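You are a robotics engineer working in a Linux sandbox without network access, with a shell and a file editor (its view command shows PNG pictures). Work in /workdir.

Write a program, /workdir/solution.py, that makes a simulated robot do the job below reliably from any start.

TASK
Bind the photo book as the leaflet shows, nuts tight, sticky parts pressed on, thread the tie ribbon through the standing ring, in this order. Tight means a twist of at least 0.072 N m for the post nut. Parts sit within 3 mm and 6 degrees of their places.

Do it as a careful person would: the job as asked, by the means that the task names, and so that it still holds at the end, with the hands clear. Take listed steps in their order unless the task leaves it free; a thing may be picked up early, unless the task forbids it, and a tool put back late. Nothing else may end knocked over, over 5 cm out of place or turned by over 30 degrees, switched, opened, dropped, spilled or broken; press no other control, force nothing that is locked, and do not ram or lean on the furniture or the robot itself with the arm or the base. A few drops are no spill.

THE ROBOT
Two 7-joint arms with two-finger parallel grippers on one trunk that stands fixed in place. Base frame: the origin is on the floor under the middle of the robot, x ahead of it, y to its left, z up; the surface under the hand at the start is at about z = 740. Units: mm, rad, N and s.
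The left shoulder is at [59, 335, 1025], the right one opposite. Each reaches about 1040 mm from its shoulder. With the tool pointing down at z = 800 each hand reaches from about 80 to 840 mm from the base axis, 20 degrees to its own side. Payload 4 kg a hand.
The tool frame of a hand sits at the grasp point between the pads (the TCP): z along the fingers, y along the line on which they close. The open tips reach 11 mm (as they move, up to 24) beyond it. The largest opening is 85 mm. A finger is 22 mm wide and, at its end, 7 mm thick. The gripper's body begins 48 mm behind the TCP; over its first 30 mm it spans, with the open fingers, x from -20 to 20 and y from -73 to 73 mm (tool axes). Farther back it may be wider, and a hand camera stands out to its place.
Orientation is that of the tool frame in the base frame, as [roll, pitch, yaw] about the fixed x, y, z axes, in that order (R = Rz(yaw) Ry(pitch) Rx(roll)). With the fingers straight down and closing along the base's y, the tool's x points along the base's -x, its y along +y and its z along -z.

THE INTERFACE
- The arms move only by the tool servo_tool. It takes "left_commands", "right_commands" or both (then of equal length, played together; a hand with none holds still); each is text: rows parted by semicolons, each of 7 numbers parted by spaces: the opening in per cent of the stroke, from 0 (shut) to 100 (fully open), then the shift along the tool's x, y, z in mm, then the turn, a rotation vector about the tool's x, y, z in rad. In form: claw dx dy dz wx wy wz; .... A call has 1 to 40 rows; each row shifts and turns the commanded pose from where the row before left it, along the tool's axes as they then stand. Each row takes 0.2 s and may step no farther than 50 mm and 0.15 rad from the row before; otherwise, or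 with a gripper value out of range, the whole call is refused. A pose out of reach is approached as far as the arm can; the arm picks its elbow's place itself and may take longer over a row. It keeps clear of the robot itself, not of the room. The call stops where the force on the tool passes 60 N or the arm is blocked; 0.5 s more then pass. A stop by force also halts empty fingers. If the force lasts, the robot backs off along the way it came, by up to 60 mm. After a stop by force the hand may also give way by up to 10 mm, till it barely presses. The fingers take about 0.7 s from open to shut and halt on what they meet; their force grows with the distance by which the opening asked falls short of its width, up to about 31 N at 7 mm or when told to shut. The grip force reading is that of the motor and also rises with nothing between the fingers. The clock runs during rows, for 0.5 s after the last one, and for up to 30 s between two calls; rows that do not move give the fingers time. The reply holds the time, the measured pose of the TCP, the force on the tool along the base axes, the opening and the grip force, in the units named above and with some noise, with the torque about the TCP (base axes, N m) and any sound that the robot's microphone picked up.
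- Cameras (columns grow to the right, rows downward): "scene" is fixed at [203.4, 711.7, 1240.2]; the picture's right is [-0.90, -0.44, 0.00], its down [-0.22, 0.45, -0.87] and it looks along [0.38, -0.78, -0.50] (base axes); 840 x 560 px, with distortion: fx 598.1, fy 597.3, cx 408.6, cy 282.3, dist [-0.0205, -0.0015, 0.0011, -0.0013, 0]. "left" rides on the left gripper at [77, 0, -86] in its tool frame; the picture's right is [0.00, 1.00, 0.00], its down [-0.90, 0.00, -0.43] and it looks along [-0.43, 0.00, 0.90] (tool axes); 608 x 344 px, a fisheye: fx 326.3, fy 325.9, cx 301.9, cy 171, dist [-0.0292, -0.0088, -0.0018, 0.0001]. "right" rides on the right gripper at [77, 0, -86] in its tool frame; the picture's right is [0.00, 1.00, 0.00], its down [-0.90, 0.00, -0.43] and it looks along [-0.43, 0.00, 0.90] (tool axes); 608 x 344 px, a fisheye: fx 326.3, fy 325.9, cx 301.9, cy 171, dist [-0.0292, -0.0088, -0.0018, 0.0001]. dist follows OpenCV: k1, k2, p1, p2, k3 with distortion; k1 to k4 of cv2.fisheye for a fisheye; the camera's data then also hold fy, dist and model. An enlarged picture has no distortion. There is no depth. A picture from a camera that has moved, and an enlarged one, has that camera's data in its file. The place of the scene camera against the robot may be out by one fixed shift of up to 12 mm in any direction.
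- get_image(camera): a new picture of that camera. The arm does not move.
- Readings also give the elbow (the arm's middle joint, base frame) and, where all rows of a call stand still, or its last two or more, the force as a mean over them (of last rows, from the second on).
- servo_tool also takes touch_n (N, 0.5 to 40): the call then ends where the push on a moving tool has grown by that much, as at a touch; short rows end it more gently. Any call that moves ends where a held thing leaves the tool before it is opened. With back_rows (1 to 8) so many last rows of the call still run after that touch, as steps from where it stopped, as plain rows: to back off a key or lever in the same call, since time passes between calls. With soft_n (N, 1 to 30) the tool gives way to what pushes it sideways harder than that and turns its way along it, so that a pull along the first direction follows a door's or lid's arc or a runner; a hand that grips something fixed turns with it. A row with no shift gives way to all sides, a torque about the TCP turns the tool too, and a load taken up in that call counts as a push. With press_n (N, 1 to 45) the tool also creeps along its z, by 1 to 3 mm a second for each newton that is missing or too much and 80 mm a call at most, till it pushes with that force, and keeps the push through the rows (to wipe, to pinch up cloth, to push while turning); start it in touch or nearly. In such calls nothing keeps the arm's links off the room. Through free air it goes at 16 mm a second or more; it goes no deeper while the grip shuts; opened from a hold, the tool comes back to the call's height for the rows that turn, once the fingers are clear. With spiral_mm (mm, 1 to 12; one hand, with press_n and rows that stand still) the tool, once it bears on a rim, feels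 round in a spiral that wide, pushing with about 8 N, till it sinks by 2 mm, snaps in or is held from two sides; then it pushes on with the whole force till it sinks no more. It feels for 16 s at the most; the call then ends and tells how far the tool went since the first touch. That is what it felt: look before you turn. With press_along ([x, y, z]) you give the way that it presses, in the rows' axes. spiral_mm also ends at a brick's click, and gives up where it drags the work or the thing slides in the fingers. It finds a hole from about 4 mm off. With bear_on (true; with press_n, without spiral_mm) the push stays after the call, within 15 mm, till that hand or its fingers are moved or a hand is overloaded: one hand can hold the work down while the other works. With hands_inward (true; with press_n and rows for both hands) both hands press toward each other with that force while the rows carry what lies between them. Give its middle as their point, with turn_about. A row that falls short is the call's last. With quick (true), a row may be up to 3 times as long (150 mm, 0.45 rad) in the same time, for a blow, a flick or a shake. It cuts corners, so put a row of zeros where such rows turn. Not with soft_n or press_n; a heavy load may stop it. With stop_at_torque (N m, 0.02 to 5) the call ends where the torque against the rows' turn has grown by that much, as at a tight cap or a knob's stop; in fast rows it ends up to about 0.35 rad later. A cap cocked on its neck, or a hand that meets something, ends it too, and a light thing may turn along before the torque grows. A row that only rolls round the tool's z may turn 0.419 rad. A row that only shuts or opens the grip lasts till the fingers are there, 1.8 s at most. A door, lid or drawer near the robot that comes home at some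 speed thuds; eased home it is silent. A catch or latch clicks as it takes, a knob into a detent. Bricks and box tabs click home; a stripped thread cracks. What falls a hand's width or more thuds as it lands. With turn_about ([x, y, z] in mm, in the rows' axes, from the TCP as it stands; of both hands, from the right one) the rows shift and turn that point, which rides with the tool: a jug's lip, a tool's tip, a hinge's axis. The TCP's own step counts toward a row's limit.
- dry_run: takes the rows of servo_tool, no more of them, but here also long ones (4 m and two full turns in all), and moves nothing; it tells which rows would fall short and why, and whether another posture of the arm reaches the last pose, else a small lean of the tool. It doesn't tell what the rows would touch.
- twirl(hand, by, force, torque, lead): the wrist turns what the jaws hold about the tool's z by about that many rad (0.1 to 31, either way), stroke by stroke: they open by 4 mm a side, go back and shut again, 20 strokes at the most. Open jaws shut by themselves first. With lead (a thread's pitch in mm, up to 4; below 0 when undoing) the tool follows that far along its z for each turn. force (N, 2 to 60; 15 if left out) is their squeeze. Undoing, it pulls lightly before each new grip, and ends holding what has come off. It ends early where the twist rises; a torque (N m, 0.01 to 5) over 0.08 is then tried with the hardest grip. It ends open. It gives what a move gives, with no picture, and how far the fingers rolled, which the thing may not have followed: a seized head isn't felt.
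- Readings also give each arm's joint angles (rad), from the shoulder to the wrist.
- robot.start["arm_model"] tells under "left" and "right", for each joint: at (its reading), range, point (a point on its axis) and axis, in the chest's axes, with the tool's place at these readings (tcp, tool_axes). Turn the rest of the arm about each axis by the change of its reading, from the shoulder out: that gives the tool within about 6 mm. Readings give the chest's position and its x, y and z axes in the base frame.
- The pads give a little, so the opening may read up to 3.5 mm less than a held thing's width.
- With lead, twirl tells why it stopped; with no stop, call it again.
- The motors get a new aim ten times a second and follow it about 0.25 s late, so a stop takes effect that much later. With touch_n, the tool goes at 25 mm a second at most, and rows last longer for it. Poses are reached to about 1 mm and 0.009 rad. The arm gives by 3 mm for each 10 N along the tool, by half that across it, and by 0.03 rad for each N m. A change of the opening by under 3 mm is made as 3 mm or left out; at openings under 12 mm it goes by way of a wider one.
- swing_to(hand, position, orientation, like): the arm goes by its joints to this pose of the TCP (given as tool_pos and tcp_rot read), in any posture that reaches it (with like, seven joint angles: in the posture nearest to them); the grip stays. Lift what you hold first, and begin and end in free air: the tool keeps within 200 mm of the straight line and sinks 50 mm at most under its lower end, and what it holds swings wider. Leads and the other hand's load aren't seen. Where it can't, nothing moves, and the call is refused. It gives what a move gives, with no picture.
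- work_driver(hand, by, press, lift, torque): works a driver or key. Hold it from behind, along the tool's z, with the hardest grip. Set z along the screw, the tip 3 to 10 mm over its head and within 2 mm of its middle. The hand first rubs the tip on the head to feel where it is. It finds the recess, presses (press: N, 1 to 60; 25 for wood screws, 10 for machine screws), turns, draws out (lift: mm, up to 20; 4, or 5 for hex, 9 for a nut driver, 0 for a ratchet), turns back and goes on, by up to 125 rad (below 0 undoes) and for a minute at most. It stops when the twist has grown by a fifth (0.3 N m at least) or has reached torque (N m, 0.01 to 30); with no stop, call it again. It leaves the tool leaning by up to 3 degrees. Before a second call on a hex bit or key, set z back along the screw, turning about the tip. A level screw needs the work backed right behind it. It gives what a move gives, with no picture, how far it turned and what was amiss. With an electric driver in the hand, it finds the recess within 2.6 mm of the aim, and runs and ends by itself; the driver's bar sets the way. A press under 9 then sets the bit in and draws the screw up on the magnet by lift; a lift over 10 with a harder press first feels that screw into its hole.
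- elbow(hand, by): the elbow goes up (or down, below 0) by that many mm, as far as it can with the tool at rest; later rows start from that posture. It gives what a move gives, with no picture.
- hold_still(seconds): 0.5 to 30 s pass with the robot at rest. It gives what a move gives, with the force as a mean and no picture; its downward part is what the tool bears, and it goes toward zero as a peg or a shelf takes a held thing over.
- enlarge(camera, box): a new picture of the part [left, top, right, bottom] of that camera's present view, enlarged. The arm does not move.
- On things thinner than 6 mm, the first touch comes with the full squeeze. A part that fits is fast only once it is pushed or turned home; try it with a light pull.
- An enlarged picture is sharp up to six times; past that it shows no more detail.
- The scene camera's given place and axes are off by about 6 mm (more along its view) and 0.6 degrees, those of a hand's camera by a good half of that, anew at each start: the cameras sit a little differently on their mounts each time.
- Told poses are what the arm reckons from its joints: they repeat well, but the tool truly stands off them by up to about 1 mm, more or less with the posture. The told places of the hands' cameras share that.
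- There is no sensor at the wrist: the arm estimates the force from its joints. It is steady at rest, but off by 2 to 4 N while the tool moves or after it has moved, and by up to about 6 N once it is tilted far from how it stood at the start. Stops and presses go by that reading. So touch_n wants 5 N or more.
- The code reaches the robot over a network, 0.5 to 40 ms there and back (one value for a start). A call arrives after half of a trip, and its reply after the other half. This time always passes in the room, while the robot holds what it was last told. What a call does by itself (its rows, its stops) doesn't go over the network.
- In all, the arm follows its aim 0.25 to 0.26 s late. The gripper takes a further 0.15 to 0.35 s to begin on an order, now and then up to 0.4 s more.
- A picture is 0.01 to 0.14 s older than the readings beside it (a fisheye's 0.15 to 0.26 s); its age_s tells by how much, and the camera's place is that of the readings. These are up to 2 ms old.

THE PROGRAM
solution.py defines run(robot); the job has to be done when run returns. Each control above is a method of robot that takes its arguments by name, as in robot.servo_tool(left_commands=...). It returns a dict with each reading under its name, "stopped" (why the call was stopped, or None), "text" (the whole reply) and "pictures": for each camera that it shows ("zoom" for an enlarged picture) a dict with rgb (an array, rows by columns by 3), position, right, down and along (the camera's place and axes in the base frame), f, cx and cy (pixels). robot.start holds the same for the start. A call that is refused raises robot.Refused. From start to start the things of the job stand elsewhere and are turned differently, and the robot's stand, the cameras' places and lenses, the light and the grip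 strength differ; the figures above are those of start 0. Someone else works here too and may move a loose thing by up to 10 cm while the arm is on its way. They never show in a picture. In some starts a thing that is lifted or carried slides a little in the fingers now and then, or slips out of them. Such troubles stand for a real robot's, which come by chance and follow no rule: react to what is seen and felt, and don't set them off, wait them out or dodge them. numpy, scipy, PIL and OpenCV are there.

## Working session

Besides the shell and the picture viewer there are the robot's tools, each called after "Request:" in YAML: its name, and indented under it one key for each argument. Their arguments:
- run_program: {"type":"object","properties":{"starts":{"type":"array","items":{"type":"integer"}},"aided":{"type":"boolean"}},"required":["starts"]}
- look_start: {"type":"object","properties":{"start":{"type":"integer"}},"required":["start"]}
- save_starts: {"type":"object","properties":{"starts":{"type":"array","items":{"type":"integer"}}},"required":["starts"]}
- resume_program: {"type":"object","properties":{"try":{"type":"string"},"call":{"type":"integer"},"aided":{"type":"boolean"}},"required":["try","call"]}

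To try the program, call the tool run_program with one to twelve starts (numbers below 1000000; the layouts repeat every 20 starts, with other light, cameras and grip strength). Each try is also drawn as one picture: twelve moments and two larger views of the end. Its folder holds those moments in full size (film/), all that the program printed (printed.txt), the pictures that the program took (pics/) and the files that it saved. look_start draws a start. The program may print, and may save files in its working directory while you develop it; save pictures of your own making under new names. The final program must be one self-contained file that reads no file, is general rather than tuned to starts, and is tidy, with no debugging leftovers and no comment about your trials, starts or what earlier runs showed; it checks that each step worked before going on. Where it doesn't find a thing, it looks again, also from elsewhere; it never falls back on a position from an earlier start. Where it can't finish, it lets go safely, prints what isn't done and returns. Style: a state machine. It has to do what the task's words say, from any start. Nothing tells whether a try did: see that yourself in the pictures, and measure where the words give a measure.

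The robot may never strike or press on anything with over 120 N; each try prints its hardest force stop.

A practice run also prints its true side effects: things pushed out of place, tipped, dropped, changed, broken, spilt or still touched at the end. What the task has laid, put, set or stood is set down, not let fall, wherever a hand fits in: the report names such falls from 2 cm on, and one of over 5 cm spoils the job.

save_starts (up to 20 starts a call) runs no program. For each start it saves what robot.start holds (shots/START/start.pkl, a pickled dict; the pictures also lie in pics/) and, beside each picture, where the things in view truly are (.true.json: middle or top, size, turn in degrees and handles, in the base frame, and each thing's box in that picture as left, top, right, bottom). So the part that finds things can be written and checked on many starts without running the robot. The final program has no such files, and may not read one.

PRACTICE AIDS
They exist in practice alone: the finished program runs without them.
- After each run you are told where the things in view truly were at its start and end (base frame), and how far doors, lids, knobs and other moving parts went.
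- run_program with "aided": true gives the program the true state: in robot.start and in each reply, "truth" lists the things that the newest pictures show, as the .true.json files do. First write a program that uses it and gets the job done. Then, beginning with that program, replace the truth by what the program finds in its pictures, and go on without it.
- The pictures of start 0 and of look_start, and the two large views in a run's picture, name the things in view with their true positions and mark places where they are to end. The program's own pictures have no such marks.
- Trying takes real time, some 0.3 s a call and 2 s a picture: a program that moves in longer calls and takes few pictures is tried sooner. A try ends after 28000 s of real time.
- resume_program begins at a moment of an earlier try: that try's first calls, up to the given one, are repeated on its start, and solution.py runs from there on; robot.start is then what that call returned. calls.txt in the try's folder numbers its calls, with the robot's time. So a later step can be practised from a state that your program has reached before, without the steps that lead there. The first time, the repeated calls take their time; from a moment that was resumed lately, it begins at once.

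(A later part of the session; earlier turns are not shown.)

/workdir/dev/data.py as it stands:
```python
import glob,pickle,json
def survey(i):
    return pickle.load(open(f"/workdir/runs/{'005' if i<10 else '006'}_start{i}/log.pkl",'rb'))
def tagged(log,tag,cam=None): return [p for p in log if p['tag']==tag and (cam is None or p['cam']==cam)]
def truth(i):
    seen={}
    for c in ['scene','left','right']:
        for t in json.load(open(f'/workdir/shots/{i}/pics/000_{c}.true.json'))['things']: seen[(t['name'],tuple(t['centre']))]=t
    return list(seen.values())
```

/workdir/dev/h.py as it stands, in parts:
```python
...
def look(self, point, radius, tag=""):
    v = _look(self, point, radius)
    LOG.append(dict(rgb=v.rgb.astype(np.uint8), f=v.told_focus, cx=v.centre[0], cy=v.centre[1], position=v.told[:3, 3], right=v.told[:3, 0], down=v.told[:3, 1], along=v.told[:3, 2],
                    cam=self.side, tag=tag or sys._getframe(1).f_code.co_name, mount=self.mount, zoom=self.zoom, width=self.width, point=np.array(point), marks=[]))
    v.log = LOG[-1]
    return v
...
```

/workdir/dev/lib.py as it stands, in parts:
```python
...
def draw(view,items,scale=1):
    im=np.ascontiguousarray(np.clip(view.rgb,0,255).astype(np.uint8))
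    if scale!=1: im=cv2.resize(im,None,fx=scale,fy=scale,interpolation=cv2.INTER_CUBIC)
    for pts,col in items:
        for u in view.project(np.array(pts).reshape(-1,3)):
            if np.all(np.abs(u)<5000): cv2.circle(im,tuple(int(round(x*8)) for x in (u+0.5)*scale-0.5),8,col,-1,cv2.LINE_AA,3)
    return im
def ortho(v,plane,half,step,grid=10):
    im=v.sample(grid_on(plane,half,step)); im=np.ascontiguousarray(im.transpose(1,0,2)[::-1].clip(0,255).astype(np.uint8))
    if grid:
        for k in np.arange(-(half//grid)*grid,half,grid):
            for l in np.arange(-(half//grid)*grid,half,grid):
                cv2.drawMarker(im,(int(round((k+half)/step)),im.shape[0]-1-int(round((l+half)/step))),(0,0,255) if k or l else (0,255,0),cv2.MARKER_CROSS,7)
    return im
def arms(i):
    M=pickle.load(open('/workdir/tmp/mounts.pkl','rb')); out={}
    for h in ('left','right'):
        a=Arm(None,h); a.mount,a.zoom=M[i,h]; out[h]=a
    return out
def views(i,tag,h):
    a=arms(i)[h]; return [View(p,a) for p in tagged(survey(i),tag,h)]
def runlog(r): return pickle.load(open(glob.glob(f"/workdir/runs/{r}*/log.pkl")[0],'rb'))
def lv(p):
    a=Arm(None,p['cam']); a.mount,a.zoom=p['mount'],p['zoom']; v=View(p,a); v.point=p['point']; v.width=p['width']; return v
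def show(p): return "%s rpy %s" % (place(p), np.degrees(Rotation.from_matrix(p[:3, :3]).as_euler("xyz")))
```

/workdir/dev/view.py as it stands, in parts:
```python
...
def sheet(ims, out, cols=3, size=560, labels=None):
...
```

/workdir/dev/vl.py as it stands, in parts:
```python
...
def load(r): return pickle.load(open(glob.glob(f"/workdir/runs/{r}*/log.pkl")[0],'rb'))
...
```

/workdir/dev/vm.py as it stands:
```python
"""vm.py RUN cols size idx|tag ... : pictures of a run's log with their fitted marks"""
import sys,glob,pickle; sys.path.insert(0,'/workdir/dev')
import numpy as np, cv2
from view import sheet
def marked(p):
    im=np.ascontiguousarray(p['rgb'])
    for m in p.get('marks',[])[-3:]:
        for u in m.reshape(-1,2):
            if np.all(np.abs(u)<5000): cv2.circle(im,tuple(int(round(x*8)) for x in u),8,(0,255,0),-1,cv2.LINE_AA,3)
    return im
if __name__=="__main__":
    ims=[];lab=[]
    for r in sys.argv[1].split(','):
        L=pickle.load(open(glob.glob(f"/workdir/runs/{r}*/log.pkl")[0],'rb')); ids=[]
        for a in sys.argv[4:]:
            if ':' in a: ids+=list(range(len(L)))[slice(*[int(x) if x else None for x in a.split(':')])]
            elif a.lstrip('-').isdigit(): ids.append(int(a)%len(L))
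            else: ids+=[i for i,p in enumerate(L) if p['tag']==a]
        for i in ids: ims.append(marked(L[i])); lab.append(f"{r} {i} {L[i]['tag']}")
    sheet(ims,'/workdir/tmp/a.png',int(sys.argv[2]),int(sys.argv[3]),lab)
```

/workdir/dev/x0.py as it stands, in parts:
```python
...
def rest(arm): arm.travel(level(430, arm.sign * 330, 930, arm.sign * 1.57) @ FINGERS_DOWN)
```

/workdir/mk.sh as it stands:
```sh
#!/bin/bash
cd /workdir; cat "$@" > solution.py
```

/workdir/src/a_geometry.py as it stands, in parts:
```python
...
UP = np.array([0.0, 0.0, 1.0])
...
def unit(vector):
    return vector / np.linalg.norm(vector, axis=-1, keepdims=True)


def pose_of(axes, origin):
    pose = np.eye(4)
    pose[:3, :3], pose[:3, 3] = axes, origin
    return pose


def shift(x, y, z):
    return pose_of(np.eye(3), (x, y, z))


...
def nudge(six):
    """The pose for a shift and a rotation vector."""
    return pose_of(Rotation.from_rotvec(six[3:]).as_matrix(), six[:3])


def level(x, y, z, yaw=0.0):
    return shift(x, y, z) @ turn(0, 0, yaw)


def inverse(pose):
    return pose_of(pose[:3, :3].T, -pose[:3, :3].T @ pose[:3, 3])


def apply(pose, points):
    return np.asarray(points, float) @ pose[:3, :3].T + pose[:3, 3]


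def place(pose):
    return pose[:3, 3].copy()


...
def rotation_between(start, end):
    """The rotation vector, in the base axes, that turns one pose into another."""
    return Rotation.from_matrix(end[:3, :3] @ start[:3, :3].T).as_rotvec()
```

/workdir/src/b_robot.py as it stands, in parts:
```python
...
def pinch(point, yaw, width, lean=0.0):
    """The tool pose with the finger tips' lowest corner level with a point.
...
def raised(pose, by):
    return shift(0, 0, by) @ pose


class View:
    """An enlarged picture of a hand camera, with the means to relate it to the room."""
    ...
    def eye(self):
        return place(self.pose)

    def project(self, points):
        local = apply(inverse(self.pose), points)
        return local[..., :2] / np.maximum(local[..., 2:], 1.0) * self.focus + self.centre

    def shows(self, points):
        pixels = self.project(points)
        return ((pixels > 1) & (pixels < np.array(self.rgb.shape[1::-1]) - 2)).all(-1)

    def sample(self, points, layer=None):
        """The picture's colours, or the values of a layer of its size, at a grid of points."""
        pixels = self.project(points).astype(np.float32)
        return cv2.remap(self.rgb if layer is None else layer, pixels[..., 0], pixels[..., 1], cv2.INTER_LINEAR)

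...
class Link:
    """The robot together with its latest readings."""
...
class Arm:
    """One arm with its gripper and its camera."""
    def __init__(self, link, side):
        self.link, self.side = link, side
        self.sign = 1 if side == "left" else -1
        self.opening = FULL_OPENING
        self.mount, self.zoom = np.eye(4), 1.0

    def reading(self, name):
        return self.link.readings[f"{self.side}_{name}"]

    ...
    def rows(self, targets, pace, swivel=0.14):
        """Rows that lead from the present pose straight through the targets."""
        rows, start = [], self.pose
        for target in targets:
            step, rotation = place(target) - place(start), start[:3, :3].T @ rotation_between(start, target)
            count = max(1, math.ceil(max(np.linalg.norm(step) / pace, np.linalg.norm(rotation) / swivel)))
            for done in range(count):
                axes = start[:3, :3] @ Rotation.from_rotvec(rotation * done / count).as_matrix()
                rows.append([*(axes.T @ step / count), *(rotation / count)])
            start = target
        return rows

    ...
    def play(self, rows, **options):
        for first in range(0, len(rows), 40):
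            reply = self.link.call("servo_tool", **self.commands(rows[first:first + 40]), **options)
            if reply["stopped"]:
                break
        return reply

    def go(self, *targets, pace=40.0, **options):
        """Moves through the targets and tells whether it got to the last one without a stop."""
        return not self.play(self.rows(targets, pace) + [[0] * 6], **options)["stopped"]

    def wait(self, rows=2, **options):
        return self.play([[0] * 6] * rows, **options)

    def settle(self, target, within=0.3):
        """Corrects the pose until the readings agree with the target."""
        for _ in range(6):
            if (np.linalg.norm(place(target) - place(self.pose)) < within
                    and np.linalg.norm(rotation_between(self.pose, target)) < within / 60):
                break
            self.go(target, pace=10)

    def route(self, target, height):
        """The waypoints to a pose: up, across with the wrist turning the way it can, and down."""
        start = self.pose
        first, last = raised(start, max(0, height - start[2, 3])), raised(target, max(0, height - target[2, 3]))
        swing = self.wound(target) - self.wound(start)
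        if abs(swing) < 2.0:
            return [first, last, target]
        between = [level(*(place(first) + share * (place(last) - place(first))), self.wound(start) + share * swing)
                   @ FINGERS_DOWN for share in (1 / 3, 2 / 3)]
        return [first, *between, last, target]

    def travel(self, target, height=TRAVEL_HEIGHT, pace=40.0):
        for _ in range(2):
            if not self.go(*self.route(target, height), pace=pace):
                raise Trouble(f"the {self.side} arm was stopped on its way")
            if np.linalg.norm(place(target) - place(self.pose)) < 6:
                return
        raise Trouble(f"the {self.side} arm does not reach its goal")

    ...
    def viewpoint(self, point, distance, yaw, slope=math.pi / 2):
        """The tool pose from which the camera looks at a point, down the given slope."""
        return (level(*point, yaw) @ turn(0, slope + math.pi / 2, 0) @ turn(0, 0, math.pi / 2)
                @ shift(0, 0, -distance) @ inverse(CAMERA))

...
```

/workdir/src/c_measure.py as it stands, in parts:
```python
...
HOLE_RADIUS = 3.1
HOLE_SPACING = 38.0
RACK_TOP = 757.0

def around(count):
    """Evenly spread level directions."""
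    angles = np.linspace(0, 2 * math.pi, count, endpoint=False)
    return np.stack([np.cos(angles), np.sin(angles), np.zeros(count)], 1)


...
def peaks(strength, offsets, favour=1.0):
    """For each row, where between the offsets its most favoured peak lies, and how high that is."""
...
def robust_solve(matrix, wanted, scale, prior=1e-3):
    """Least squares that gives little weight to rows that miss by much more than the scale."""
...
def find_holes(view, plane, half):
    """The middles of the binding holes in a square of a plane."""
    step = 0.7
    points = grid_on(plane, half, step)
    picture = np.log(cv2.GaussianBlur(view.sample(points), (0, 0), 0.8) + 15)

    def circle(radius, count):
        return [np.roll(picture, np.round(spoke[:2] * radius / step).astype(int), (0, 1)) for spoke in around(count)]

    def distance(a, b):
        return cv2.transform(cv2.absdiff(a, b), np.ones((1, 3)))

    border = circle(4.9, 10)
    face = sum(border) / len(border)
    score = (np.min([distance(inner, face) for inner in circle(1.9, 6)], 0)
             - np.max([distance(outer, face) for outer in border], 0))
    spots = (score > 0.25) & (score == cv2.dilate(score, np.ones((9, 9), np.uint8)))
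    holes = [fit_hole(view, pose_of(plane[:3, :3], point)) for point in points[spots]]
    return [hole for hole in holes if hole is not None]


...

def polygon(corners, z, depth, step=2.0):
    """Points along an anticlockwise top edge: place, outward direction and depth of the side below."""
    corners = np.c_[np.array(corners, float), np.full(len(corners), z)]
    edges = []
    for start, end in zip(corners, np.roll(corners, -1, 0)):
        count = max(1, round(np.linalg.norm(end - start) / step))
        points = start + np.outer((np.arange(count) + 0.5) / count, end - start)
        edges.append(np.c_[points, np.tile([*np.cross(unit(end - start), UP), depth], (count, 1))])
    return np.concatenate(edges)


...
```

View /workdir/tmp/a.png

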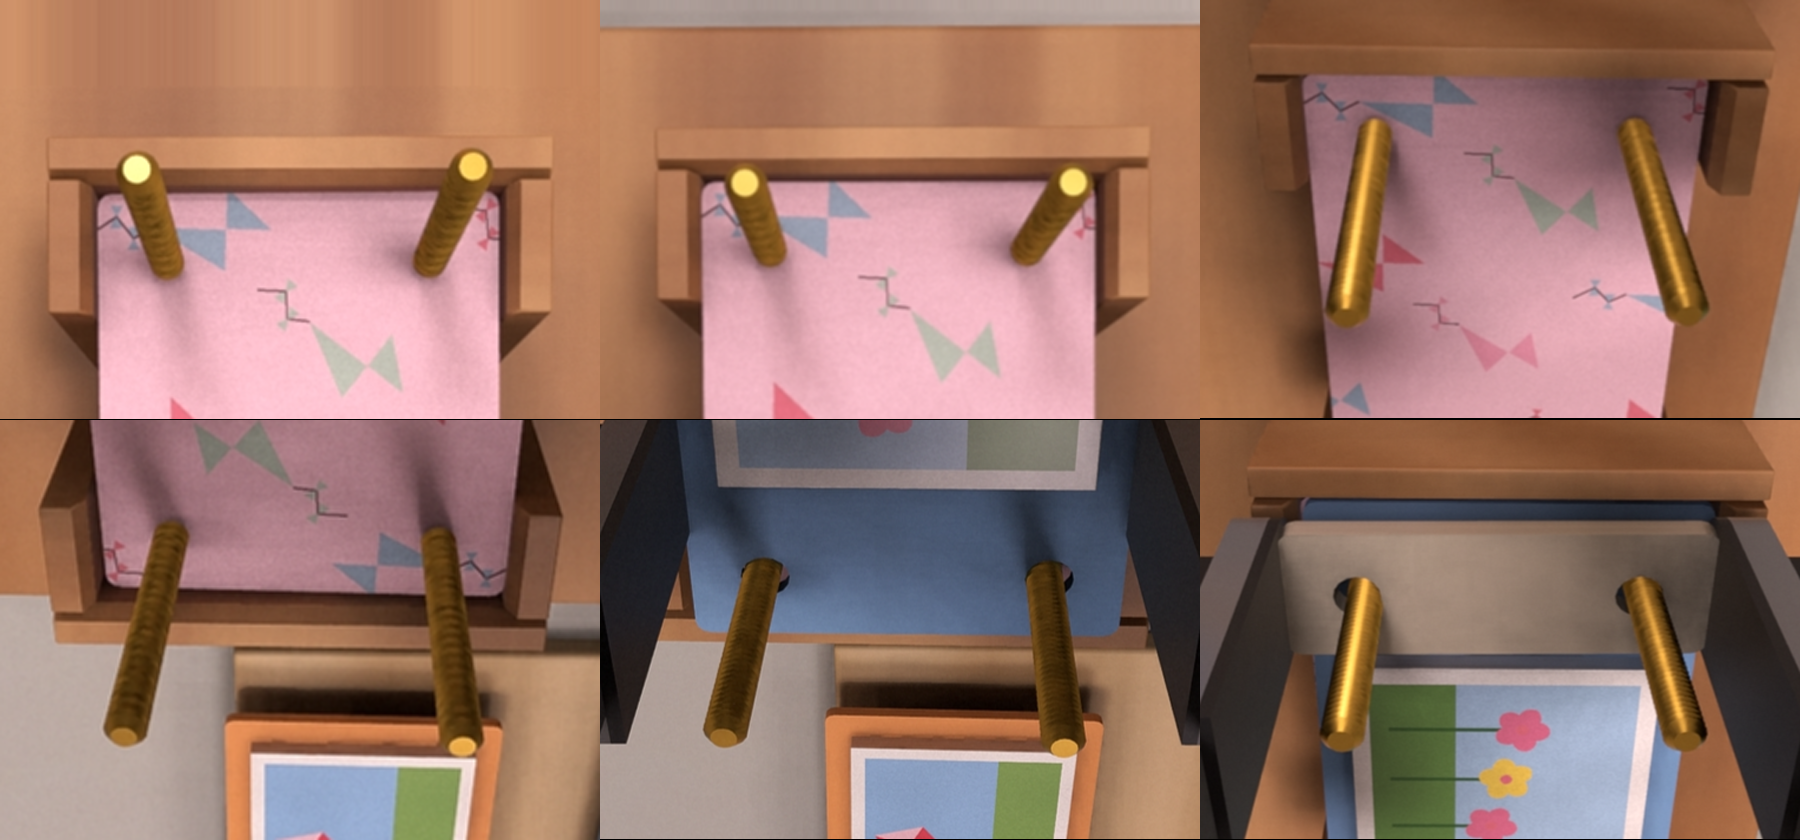

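```bash
cd /workdir; python3 - <<'E'
s=open('src/c_measure.py').read()
s=s.replace("RACK_TOP = 757.0","RACK_TOP = 756.5")
a=s.index('def polygon(')
s=s[:a]+'''# An edge is a row of: a point, the way to search across it, its own direction, the depth of the
# side face below it, and how far it lies from other edges that could be mistaken for it.

def edge_rows(points, across, along, depth=0.0, room=99.0):
    count = len(points)
    return np.c_[points, np.broadcast_to(across, (count, 3)), np.broadcast_to(along, (count, 3)),
                 np.broadcast_to(depth, count), np.broadcast_to(room, count)]


def polygon(corners, z, depth, step=2.0, room=99.0):
    """The edges along an anticlockwise outline of a top face."""
    corners = np.c_[np.array(corners, float), np.full(len(corners), z)]
    sides = []
    for start, end in zip(corners, np.roll(corners, -1, 0)):
        count, along = max(1, round(np.linalg.norm(end - start) / step)), unit(end - start)
        points = start + np.outer((np.arange(count) + 0.5) / count, end - start)
        sides.append(edge_rows(points, np.cross(along, UP), along, depth, room))
    return np.concatenate(sides)


def rectangle(length, width, z, depth, step=2.0, middle=(0, 0), room=99.0):
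    corners = np.array([(1, 1), (-1, 1), (-1, -1), (1, -1)]) * (length / 2, width / 2) + middle
    return polygon(corners, z, depth, step, room)


def circle(middle, radius, inward=False, count=24, room=99.0):
    spokes = around(count)
    return edge_rows(middle + radius * spokes, -spokes if inward else spokes, np.cross(UP, spokes), 0, room)


def cylinder_sides(eye, foot, radius, heights):
    """The two lines in which an upright cylinder shows against what is behind it, searched from outside."""
    sideways = unit(np.cross(UP, eye - foot))
    return np.concatenate([edge_rows(foot + sign * radius * sideways + np.outer(heights, UP), -sign * sideways, UP)
                           for sign in (1, -1)])


def edge_sightings(view, edges, pose, reach):
    """Searches across edges for the first change of colour.

    Each find gives a row: how a shift and a turn of the pose move the edge in the picture, how far
    it has to move, and the contrast.
    """
    if callable(edges):
        edges = edges(apply(inverse(pose), view.eye))
    points, across = apply(pose, edges[:, :3]), edges[:, 3:6] @ pose[:3, :3].T
    sight = view.eye - points
    side_seen = edges[:, 9] * (sight * across).sum(1) / np.maximum(sight @ pose[:3, 2], 1)
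    usable = (view.shows(points + reach * across) & view.shows(points - reach * across)
              & (side_seen < 0.4) & (reach <= edges[:, 10]))
    if not usable.any():
        return np.zeros((0, 8))
    edges, points, across = edges[usable], points[usable], across[usable]
    along, offsets = edges[:, 6:9] @ pose[:3, :3].T, np.linspace(-reach, reach, 41)
    lines = points[:, None] + offsets[None, :, None] * across[:, None]
    colours = sum(view.sample(lines + k * along[:, None]) for k in (-0.25, 0, 0.25)) / 3
    blur = max(1.0, np.linalg.norm(sight, axis=1).mean() / view.focus / (offsets[1] - offsets[0]))
    slopes = ndimage.gaussian_filter1d(colours, blur, axis=1, order=1, mode="nearest") * blur
    strength = np.linalg.norm(slopes - 0.5 * slopes.mean(2, keepdims=True), axis=2)
    strength *= 100 / (colours[:, :3].mean((1, 2))[:, None] + 30)
    crossed = np.cumsum(np.maximum(strength - 0.6, 0), 1) / blur
    found, contrast = peaks(strength, offsets, np.exp(-0.5 * (offsets / reach) ** 2 - crossed / 12))
    normals = unit(np.cross(points + found[:, None] * across - view.eye, along))
    local = normals @ pose[:3, :3]
    return np.c_[local, np.cross(edges[:, :3], local), ((view.eye - points) * normals).sum(1), contrast]


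def leeway(x, y, z, roll, pitch, yaw):
    """How far a guessed pose may be off, in mm and degrees along its own axes."""
    return np.maximum([x, y, z, *np.radians([roll, pitch, yaw])], 1e-6)


LYING = leeway(10, 10, 0, 0, 0, 20)
LYING_AT_ANY_HEIGHT = leeway(10, 10, 5, 0, 0, 20)
ANY_WAY = leeway(10, 10, 5, 10, 10, 20)
BETWEEN_PADS = leeway(3, 0.5, 1, 0.5, 2, 0.3)


def fit_edges(views, edges, guess, freedom=LYING, reaches=(4, 2, 1)):
    """Moves a pose until the edges lie on those in the pictures. Also tells the share that then does."""
    pose, moved = guess, np.zeros(6)
    for reach in reaches:
        rows = np.concatenate([edge_sightings(view, edges, pose, reach) for view in views])
        clear = rows[rows[:, 7] > 1.0]
        if len(clear) < 8:
            return pose, 0.0
        moved, misses = robust_solve(clear[:, :6], clear[:, 6] + clear[:, :6] @ moved, 0.1 + reach / 6,
                                     (0.3 + reach / 5) ** 2 / freedom ** 2)
        pose = guess @ nudge(moved)
    return pose, np.sum(abs(misses) < 0.35) / len(rows)


'''
s=s.replace("    def circle(radius, count):","    def at_radius(radius, count):").replace("circle(4.9, 10)","at_radius(4.9, 10)").replace("circle(1.9, 6)","at_radius(1.9, 6)")
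open('src/c_measure.py','w').write(s)

s=open('src/b_robot.py').read()
s=s.replace('''        self.mount, self.zoom = np.eye(4), 1.0

    def reading''','''        self.mount, self.zoom = np.eye(4), 1.0
        self.aim, self.averaged = None, 0

    def reading''')
s=s.replace('''        """Rows that lead from the present pose straight through the targets."""
        rows, start = [], self.pose''','''        """Rows that lead from the pose now aimed at straight through the targets."""
        rows, start = [], self.pose if self.aim is None else self.aim''')
a=s.index("    def go("); b=s.index("    def route(")
s=s[:a]+'''    def go(self, *targets, pace=40.0, **options):
        """Moves through the targets and tells whether it got to the last one without a stop.

        Rows count from the pose that the arm aims at, which it misses by a little each time. So
        that aim is kept track of, and averaged with the readings.
        """
        stopped = self.play(self.rows(targets, pace) + [[0] * 6], **options)["stopped"]
        miss = np.r_[place(self.pose) - place(targets[-1]), rotation_between(targets[-1], self.pose)]
        if stopped or np.linalg.norm(miss[:3]) > 1.5:
            self.forget_aim()
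        else:
            self.averaged = min(self.averaged + 1, 10)
            self.aim = shift(*place(targets[-1])) @ nudge(miss / self.averaged) @ pose_of(targets[-1][:3, :3], 0)
        return not stopped

    def forget_aim(self):
        self.aim, self.averaged = None, 0

    def wait(self, rows=2, **options):
        return self.play([[0] * 6] * rows, **options)

'''+s[b:]
open('src/b_robot.py','w').write(s)
E
cat > src/d_parts.py <<'E'
# ---------------------------------------------------------------- the parts

# A part's origin is the middle of its underside. Its x runs along the book from the posts to the
# tags. The jig's origin is that of the back cover lying in it.

SHEET = 2.5
POSTS = np.array([(-44, 19, 0), (-44, -19, 0)], float)
POST_TOP = 38.0
RACK = RACK_TOP - SHEET
JIG_HEIGHT = 790.0
JIG_FLOOR = -38.0
JIG_EDGES = rectangle(190, 210, JIG_FLOOR, 12, 4, (0, -40))


def holes_at(x):
    return np.concatenate([circle((x, y, SHEET), HOLE_RADIUS, inward=True) for y in (19, -19)])


def heart_corners():
    lobe = [(7.5 + 7.5 * math.cos(a), 5.5 + 7.5 * math.sin(a)) for a in np.radians(np.arange(-45, 166, 15))]
    return [(0, -13)] + lobe + [(-x, y) for x, y in reversed(lobe)]


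def post_edges(lowest):
    """The edges of both posts from a height up, as seen from an eye."""
    heights = np.arange(max(lowest, POST_TOP - 16), POST_TOP - 1.4, 1.0)
    tips = [circle(post + POST_TOP * UP, 1.5, room=1.3) for post in POSTS]
    return lambda eye: np.concatenate(tips + [cylinder_sides(eye, post, 2.5, heights) for post in POSTS])


TAG_CORNERS = [(35, 11), (26, 20), (-35, 20), (-35, -20), (26, -20), (35, -11)]
TAG_EDGES = np.r_[polygon(TAG_CORNERS, 1.5, 1.5), circle((24, 0, 1.8), 7, inward=True)]
GLUE_TAG_EDGES = np.r_[TAG_EDGES[TAG_EDGES[:, 0] > 9], rectangle(39.4, 36, 1.5, 0, middle=(-13.3, 0))]
COVER_EDGES = rectangle(108, 58, SHEET, SHEET)
PAGE_EDGES = np.r_[COVER_EDGES, holes_at(-44)]
PAGE_EDGES[PAGE_EDGES[:, 0] > -32, 10] = 1.0
SPACER_EDGES = np.r_[rectangle(20, 58, SHEET, SHEET), holes_at(0)]
HEART_EDGES = polygon(heart_corners(), 4, 4, 1)
RING_EDGES = rectangle(22, 22, 3, 3, 1)


E
cat > tmp/t.py <<'E'
exec(open('/workdir/dev/lib.py').read())
L=runlog('012'); ims=[]; rng=np.random.default_rng(0)
jig=level(634.7,-94.5,791.2,math.radians(-89.3))
for k in (22,23,24,25,30,35):
    v=lv(L[k]); p,s=fit_edges([v],post_edges(15),jig@shift(0,0,-1.2*(L[k]['cam']=='left')),leeway(3,3,2,0,0,2),(2,1.2,1.2,0.6)); print(k,L[k]['cam'],'%.2f'%s,show(p@shift(-44,0,38)))
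    E=post_edges(15)(apply(inverse(p),v.eye)); im=draw(v,[(apply(p,E[:,:3]),(0,255,0))],2)
    u=v.project(apply(p,(-44,0,30)))*2; h=2*33*v.focus/np.linalg.norm(v.eye-apply(p,(-44,0,30)))
    ims.append(cv2.getRectSubPix(im,(int(2*h),int(1.0*h)),tuple(u)))
sheet(ims,'/workdir/tmp/a.png',3,600)
for k in (27,28,29,37,38,32,33,42):
    v=lv(L[k]); left=L[k]['cam']=='left'; p0=v.tool@inverse(pinch((-26*left,0,-2.5),math.pi*left,58))
    p,s=fit_edges([v],PAGE_EDGES if left else SPACER_EDGES,p0,BETWEEN_PADS,(3,2,1,1)); print(k,'%.2f'%s,show(inverse(p0)@p), 'holes',apply(inverse(p0)@p,(-44*left,0,0)))
E
python3 tmp/t.py
```

```text
22 right 0.97 [634.93 -50.71 828.88] rpy [ -0.     0.   -89.52]
23 right 0.81 [634.36 -45.9  829.94] rpy [ -0.    -0.   -90.45]
24 left 0.78 [633.95 -51.68 827.48] rpy [ -0.     0.   -88.81]
25 left 1.00 [634.37 -49.66 827.39] rpy [ -0.    -0.   -90.36]
30 left 0.98 [634.28 -49.64 827.25] rpy [ -0.    -0.   -90.43]
35 right 0.87 [635.22 -51.15 826.2 ] rpy [ -0.    -0.   -89.28]
27 0.84 [-0.99 -0.19 -0.94] rpy [-0.16  0.42 -0.02] holes [-44.99  -0.17  -0.62]
28 0.84 [-1.04 -0.14 -0.99] rpy [-0.16  0.39 -0.02] holes [-45.04  -0.13  -0.7 ]
29 0.82 [-0.97 -0.16 -0.95] rpy [-0.17  0.44 -0.01] holes [-44.97  -0.16  -0.61]
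37 0.83 [-0.36  0.04 -1.7 ] rpy [ 0.05 -0.24  0.41] holes [-44.36  -0.27  -1.88]
38 0.80 [-0.45 -0.11 -3.08] rpy [0.13 2.47 0.16] holes [-44.41  -0.23  -1.18]
32 0.97 [ 0.59  0.07 -0.01] rpy [-0.19 -1.49  0.09] holes [ 0.59  0.07 -0.01]
33 0.98 [ 0.55  0.07 -0.06] rpy [-0.32 -0.94  0.15] holes [ 0.55  0.07 -0.06]
42 0.97 [0.65 0.21 0.08] rpy [ 0.55 -1.1  -0.21] holes [0.65 0.21 0.08]
```

View /workdir/tmp/a.png

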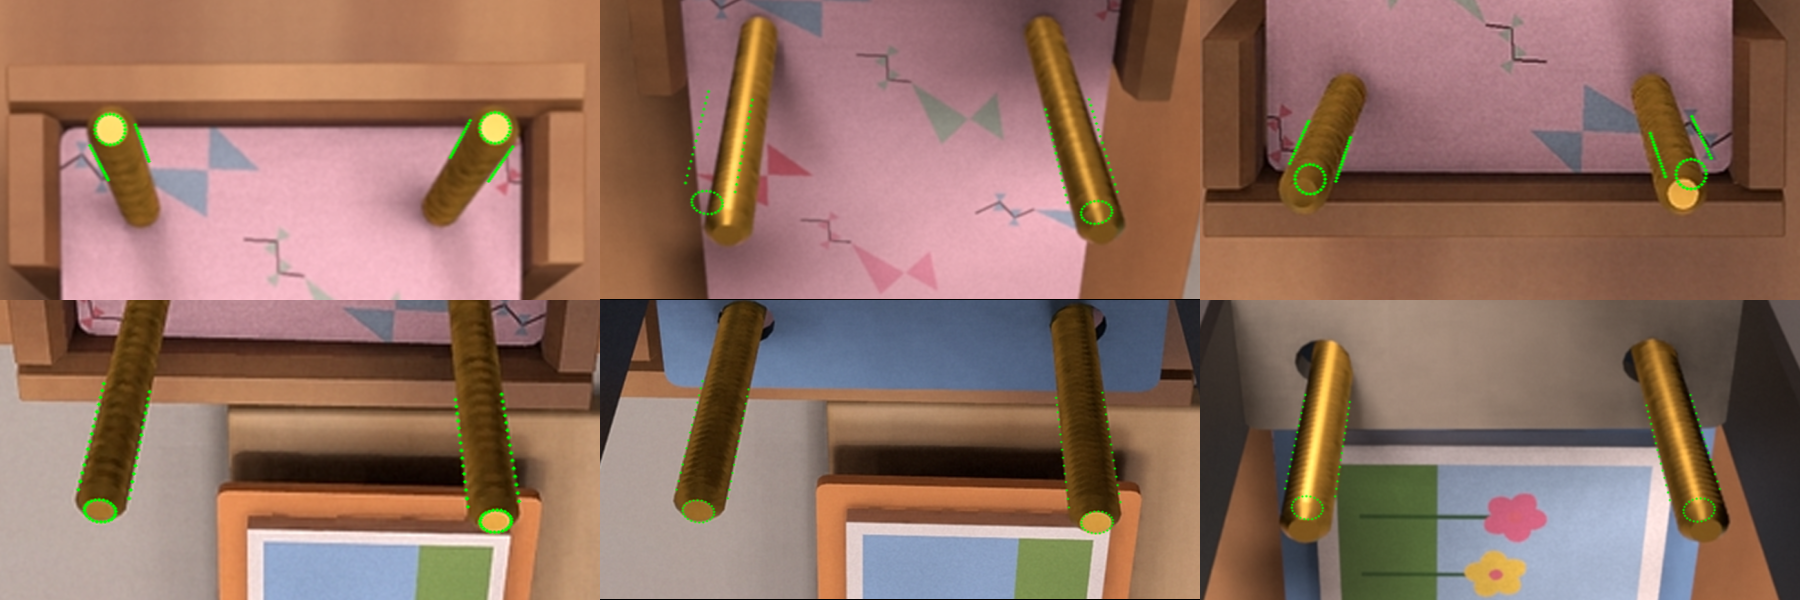

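```bash
cd /workdir; cat >> src/c_measure.py <<'E'
def variations(pose, **ranges):
    """All the poses that differ from one by the given shifts (x, y, z) and turns (roll, pitch, yaw)."""
    steps = np.array(list(itertools.product(*(ranges.get(name, [0]) for name in "x y z roll pitch yaw".split()))), float)
    poses = np.tile(np.eye(4), (len(steps), 1, 1))
    poses[:, :3, :3], poses[:, :3, 3] = Rotation.from_rotvec(steps[:, 3:]).as_matrix(), steps[:, :3]
    return pose @ poses


def span(half, step):
    return step * np.arange(-round(half / step), round(half / step) + 1)


def clearest(views, edges, poses, slack=0.4):
    """Of several poses, the one at which the edges show most clearly, give or take some slack."""
    scores = np.zeros(len(poses))
    for view in views:
        rows = edges(apply(inverse(poses[len(poses) // 2]), view.eye)) if callable(edges) else edges
        axes = poses[:, :3, :3].transpose(0, 2, 1)
        points, across = rows[:, :3] @ axes + poses[:, None, :3, 3], rows[:, 3:6] @ axes
        before, beyond = view.sample(points - slack * across), view.sample(points + slack * across)
        change = beyond - before
        contrast = np.linalg.norm(change - 0.5 * change.mean(2, keepdims=True), axis=2) / (before.mean(2) + beyond.mean(2) + 60)
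        scores += (contrast / (contrast + 0.06) * view.shows(points)).mean(1)
    return poses[scores.argmax()]


E
cat > tmp/t.py <<'E'
exec(open('/workdir/dev/lib.py').read())
L=runlog('012'); ims=[]; rng=np.random.default_rng(0)
jig=level(634.7,-94.5,791.2,math.radians(-89.3))
for k in (22,23,24,25,30,35):
    v=lv(L[k]); t=time.time()
    p=clearest([v],post_edges(15),variations(jig@shift(0,0,-0.7*(L[k]['cam']=='left')),x=span(5,0.4),y=span(4,0.4)))
    p,s=fit_edges([v],post_edges(15),p,leeway(3,3,2,2,0,2),(1.2,1.2,1.2)); print(k,L[k]['cam'],'%.2f'%s,show(p@shift(-44,0,38)),time.time()-t)
    E=post_edges(15)(apply(inverse(p),v.eye)); im=draw(v,[(apply(p,E[:,:3]),(0,255,0))],2)
    u=v.project(apply(p,(-44,0,30)))*2; h=2*33*v.focus/np.linalg.norm(v.eye-apply(p,(-44,0,30)))
    ims.append(cv2.getRectSubPix(im,(int(2*h),int(1.0*h)),tuple(u)))
sheet(ims,'/workdir/tmp/a.png',3,600)
E
python3 tmp/t.py; grep -n "" runs/012*/calls.txt | sed -n '75,125p' | awk '{printf "%s ", $0} END{print ""}' | sed 's/servo_tool/s/g; s/[0-9]*://g'
```

```text
22 right 0.75 [635.04 -50.76 829.01] rpy [ -1.03  -0.   -89.3 ] 0.0786142349243164
23 right 0.74 [635.84 -50.82 828.62] rpy [ -0.88   0.   -88.98] 0.0770711898803711
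24 left 0.75 [634.75 -50.01 827.57] rpy [ -0.94  -0.   -89.38] 0.042592525482177734
25 left 0.96 [634.54 -49.68 827.41] rpy [ -0.93  -0.   -89.4 ] 0.04047894477844238
30 left 0.93 [634.46 -49.68 827.29] rpy [ -0.93  -0.   -89.43] 0.036948442459106445
35 right 0.80 [635.31 -51.21 828.87] rpy [ -0.44   0.   -89.26] 0.03565406799316406
75 104.5 s s 76 105.4 s s 77 105.5 s enlarge 78 111.8 s s 79 113.1 s s 80 114.1 s s 81 115.0 s s 82 115.9 s s 83 116.8 s s 84 117.8 s s 85 118.7 s s 86 120.5 s s 87 121.5 s s 88 122.8 s s 89 123.7 s s 90 123.8 s enlarge 91 126.3 s s 92 127.2 s s 93 127.2 s enlarge 94 128.4 s s 95 129.3 s s 96 130.2 s s 97 131.2 s s 98 132.1 s s 99 133.0 s s 100 134.6 s s 101 134.6 s enlarge 102 135.7 s s 103 136.7 s s 104 138.4 s s 105 144.3 s s 106 145.2 s s 107 145.3 s enlarge 108 147.0 s s 109 148.3 s s 110 150.9 s s 111 152.2 s s 112 153.9 s s 113 154.9 s s 114 154.9 s enlarge 115 156.8 s s 116 157.8 s s 117 157.8 s enlarge 118 161.1 s s 119 164.7 s s 120 165.6 s s 121 165.6 s enlarge 122 167.6 s s 123 168.5 s s 124 168.5 s enlarge 125 172.6 s s 
```

```bash
cd /workdir; cat > dev/mounts.py <<'E'
import sys,glob,pickle
L=pickle.load(open(glob.glob(f"/workdir/runs/{sys.argv[1]}*/log.pkl")[0],'rb')); M={p['cam']:(p['mount'].round(6).tolist(),float(p['zoom'])) for p in L}
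print("MOUNTS =",M)
print('''def resumed(robot):
    link = Link(robot); L, R = Arm(link, "left"), Arm(link, "right")
    for a in (L, R): a.mount, a.zoom = np.array(MOUNTS[a.side][0]), MOUNTS[a.side][1]
    return link, L, R''')
E
python3 dev/mounts.py 012 > tmp/m.py; cat > dev/x2.py <<'E'
@dev
def run(robot):
    link, L, R = resumed(robot)
    jig = level(635, -94.4, 790, math.radians(-89.4))
    for P, yaw, sl, r in (((-44, -29, 0), 0, 12, 25), ((0, -29, 0), 0, 8, 25), ((44, -29, 0), 0, 12, 25), ((54, 0, 0), 80, 15, 42), ((54, 0, 0), 45, 25, 42)):
        a = R if yaw == 0 else R
        P = apply(jig, P)
        if yaw: R.go(raised(R.pose, 100))
        if yaw == 80: rest(R); 
        if yaw: a = L; yaw = yaw; sl += 15
        try: a.travel(a.viewpoint(P, 230, math.radians(yaw), math.radians(sl)), 900 if P[1] > -60 or yaw else 0)
        except Trouble as e: print(e)
        a.wait(); a.look(P, r)
E
./mk.sh src/*.py dev/h.py dev/x0.py tmp/m.py dev/x2.py
```

```text
(no output)
```

Request:
resume_program:
  try: "012_start5"
  call: 111

```text
start 5: the program ran to its end; ended at 177 s after 20 calls; force stops 0; side effects: none; picture: runs/013_start5/film.png
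truly, at the start (base frame, mm): green cover tag middle [552.0, -437.0, 755.0], turned -90.0 degrees; back cover middle [552.0, -282.0, 773.0], turned -90.0 degrees; blue photo page middle [540.0, 82.0, 756.0], turned -92.0 degrees; spacer strip middle [635.0, -254.0, 755.0], turned -90.0 degrees; yellow photo page middle [622.0, 213.0, 756.0], turned -89.0 degrees; spacer strip middle [635.0, -302.0, 755.0], turned -90.0 degrees; purple photo page middle [457.0, 82.0, 756.0], turned -88.0 degrees; spacer strip middle [635.0, -350.0, 755.0], turned -90.0 degrees; orange photo page middle [623.0, 83.0, 756.0], turned -91.0 degrees; spacer strip middle [635.0, -398.0, 755.0], turned -90.0 degrees; teal photo page middle [456.0, 212.0, 756.0], turned -89.0 degrees; spacer strip middle [635.0, -446.0, 755.0], turned -90.0 degrees; front cover middle [539.0, 212.0, 755.0], turned -90.0 degrees; white cover tag middle [469.0, -265.0, 755.0], turned -90.0 degrees; heart sticker middle [470.0, -342.0, 756.0], turned -90.0 degrees; standing ring middle [471.0, -311.0, 760.0], turned 2.0 degrees
truly, at the end (base frame, mm): green cover tag middle [635.0, -141.0, 789.0], turned -89.0 degrees; back cover middle [635.0, -95.0, 810.0], turned -90.0 degrees; blue photo page middle [540.0, 82.0, 756.0], turned -92.0 degrees; spacer strip middle [635.0, -254.0, 755.0], turned -90.0 degrees; yellow photo page middle [622.0, 213.0, 756.0], turned -89.0 degrees; spacer strip middle [635.0, -302.0, 755.0], turned -90.0 degrees; purple photo page middle [457.0, 82.0, 756.0], turned -88.0 degrees; spacer strip middle [635.0, -350.0, 755.0], turned -90.0 degrees; orange photo page middle [623.0, 83.0, 756.0], turned -91.0 degrees; spacer strip middle [635.0, -398.0, 755.0], turned -90.0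 degrees; teal photo page middle [456.0, 212.0, 756.0], turned -89.0 degrees; spacer strip middle [635.0, -446.0, 755.0], turned -90.0 degrees; front cover middle [539.0, 212.0, 755.0], turned -90.0 degrees; white cover tag middle [469.0, -265.0, 755.0], turned -90.0 degrees; heart sticker middle [470.0, -342.0, 756.0], turned -90.0 degrees; standing ring middle [471.0, -311.0, 760.0], turned 2.0 degrees
```

```bash
cd /workdir; cat runs/013*/out.txt; python3 dev/vm.py 013 3 600 0:
```

```text
the left arm does not reach its goal
the left arm does not reach its goal
```

View /workdir/tmp/a.png

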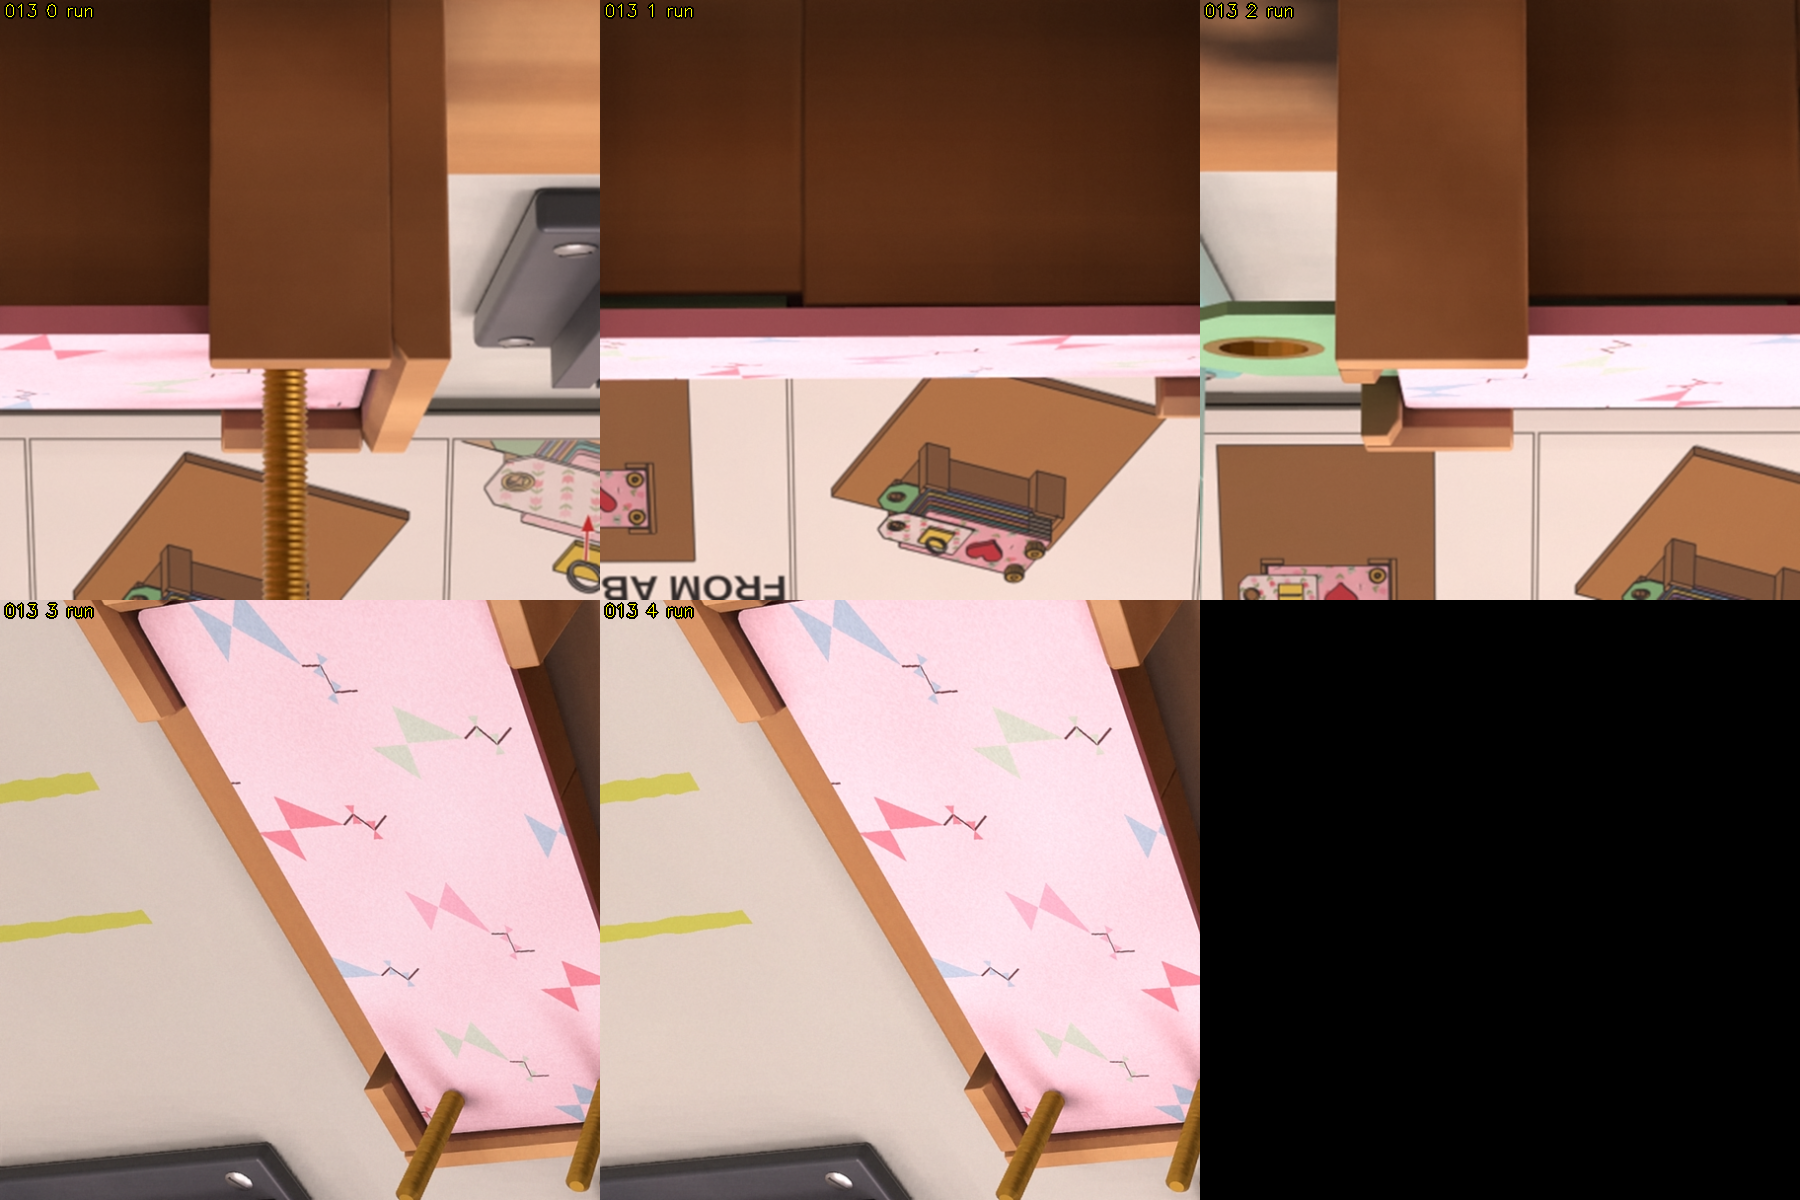

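```bash
cd /workdir; cat > tmp/t.py <<'E'
exec(open('/workdir/dev/lib.py').read())
L=runlog('013'); ims=[]
jig=level(635.1,-94.4,790,math.radians(-89.5))
def prof(v,x,y):
    z=np.arange(-5,14,0.05); P=apply(jig,np.c_[np.full_like(z,x),np.full_like(z,y),z]); c=np.mean([v.sample((P+[0,d,0])[None])[0] for d in np.linspace(-1,1,9)],0)
    g=np.linalg.norm(ndimage.gaussian_filter1d(np.log(c+10),2,axis=0,order=1),axis=1)
    pk=[(round(z[i],2),int(g[i]*1000)) for i in range(1,len(z)-1) if g[i]>g[i-1] and g[i]>=g[i+1] and g[i]>0.03]
    return [(float(a),b) for a,b in pk]
for k,xs in ((0,(-25,)),(1,(-15,0,20)),(2,(25,62))):
    v=lv(L[k])
    for x in xs:
        for y in (-20,-29): print(k,x,y,prof(v,x,y))
L=runlog('008') 
A=arms(1); vs=[View(p,A['left']) for p in L if p['tag']=='jig']
j=level(*place(vs[3].pose)[:2],790,-math.pi/2)
T={t['name']:t for t in truth(1)}; CL = np.array(T["blue photo page"]["centre"]) + [0, 65, 0]; CR = np.array(T["heart sticker"]["centre"]) + [83, 0, 0]
j=level(*((CL + CR)[:2] / 2 + [83, 0]), JIG_HEIGHT, -math.pi / 2)
j,s=fit_edges(views(1,'jig','left')+vs,JIG_EDGES,j,leeway(30,30,0,0,0,10),(30,15,6,3,1.5)); print(show(j),s)
ims=[ortho(vs[k],j@shift(x,y,0),20,20/250,5) for k,x,y in ((3,44,20),(3,-44,20),(1,44,-20),(2,44,20),(4,44,20),(4,-44,20))]
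sheet(ims,'/workdir/tmp/a.png',3,501)
E
python3 tmp/t.py
```

```text
0 -25 -20 [(-0.65, 218), (2.55, 242), (10.9, 312), (11.5, 202), (13.85, 47)]
0 -25 -29 [(1.2, 225), (4.25, 244), (5.95, 42), (12.25, 322), (12.85, 205)]
1 -15 -20 [(-0.45, 95), (-0.05, 300), (3.1, 233), (3.8, 41), (4.15, 44), (7.75, 290), (8.25, 58)]
1 -15 -29 [(0.7, 96), (1.1, 306), (4.15, 235), (4.75, 51), (5.1, 53), (8.6, 289), (9.25, 58)]
1 0 -20 [(-0.35, 133), (-0.0, 356), (3.2, 201), (13.7, 31)]
1 0 -29 [(0.8, 137), (1.15, 362), (4.25, 206)]
1 20 -20 [(-1.65, 95), (-1.2, 59), (-0.3, 30), (0.15, 262), (3.35, 226), (7.95, 31)]
1 20 -29 [(-0.45, 94), (-0.0, 55), (1.3, 270), (4.35, 230), (8.8, 71)]
2 25 -20 [(-1.85, 119), (-1.2, 52), (-0.7, 287), (2.55, 200), (9.35, 45), (9.85, 65), (10.55, 190), (10.85, 135), (13.15, 95), (13.5, 95)]
2 25 -29 [(-0.0, 124), (0.6, 61), (1.05, 290), (4.2, 207), (10.6, 47), (11.2, 70), (11.9, 189), (12.2, 133)]
2 62 -20 [(-1.05, 320), (0.4, 267), (3.5, 53), (3.95, 31), (4.95, 51), (7.2, 31), (9.0, 149), (10.2, 249), (10.5, 249), (10.95, 174), (13.4, 107), (13.65, 118)]
2 62 -29 [(0.75, 320), (2.15, 271), (5.0, 74), (6.5, 77), (8.7, 32), (10.4, 151), (11.55, 257), (11.85, 260), (12.3, 178)]
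[506.28 -45.83 790.  ] rpy [  0.   -0.  -90.6] 0.24190064794816415
```

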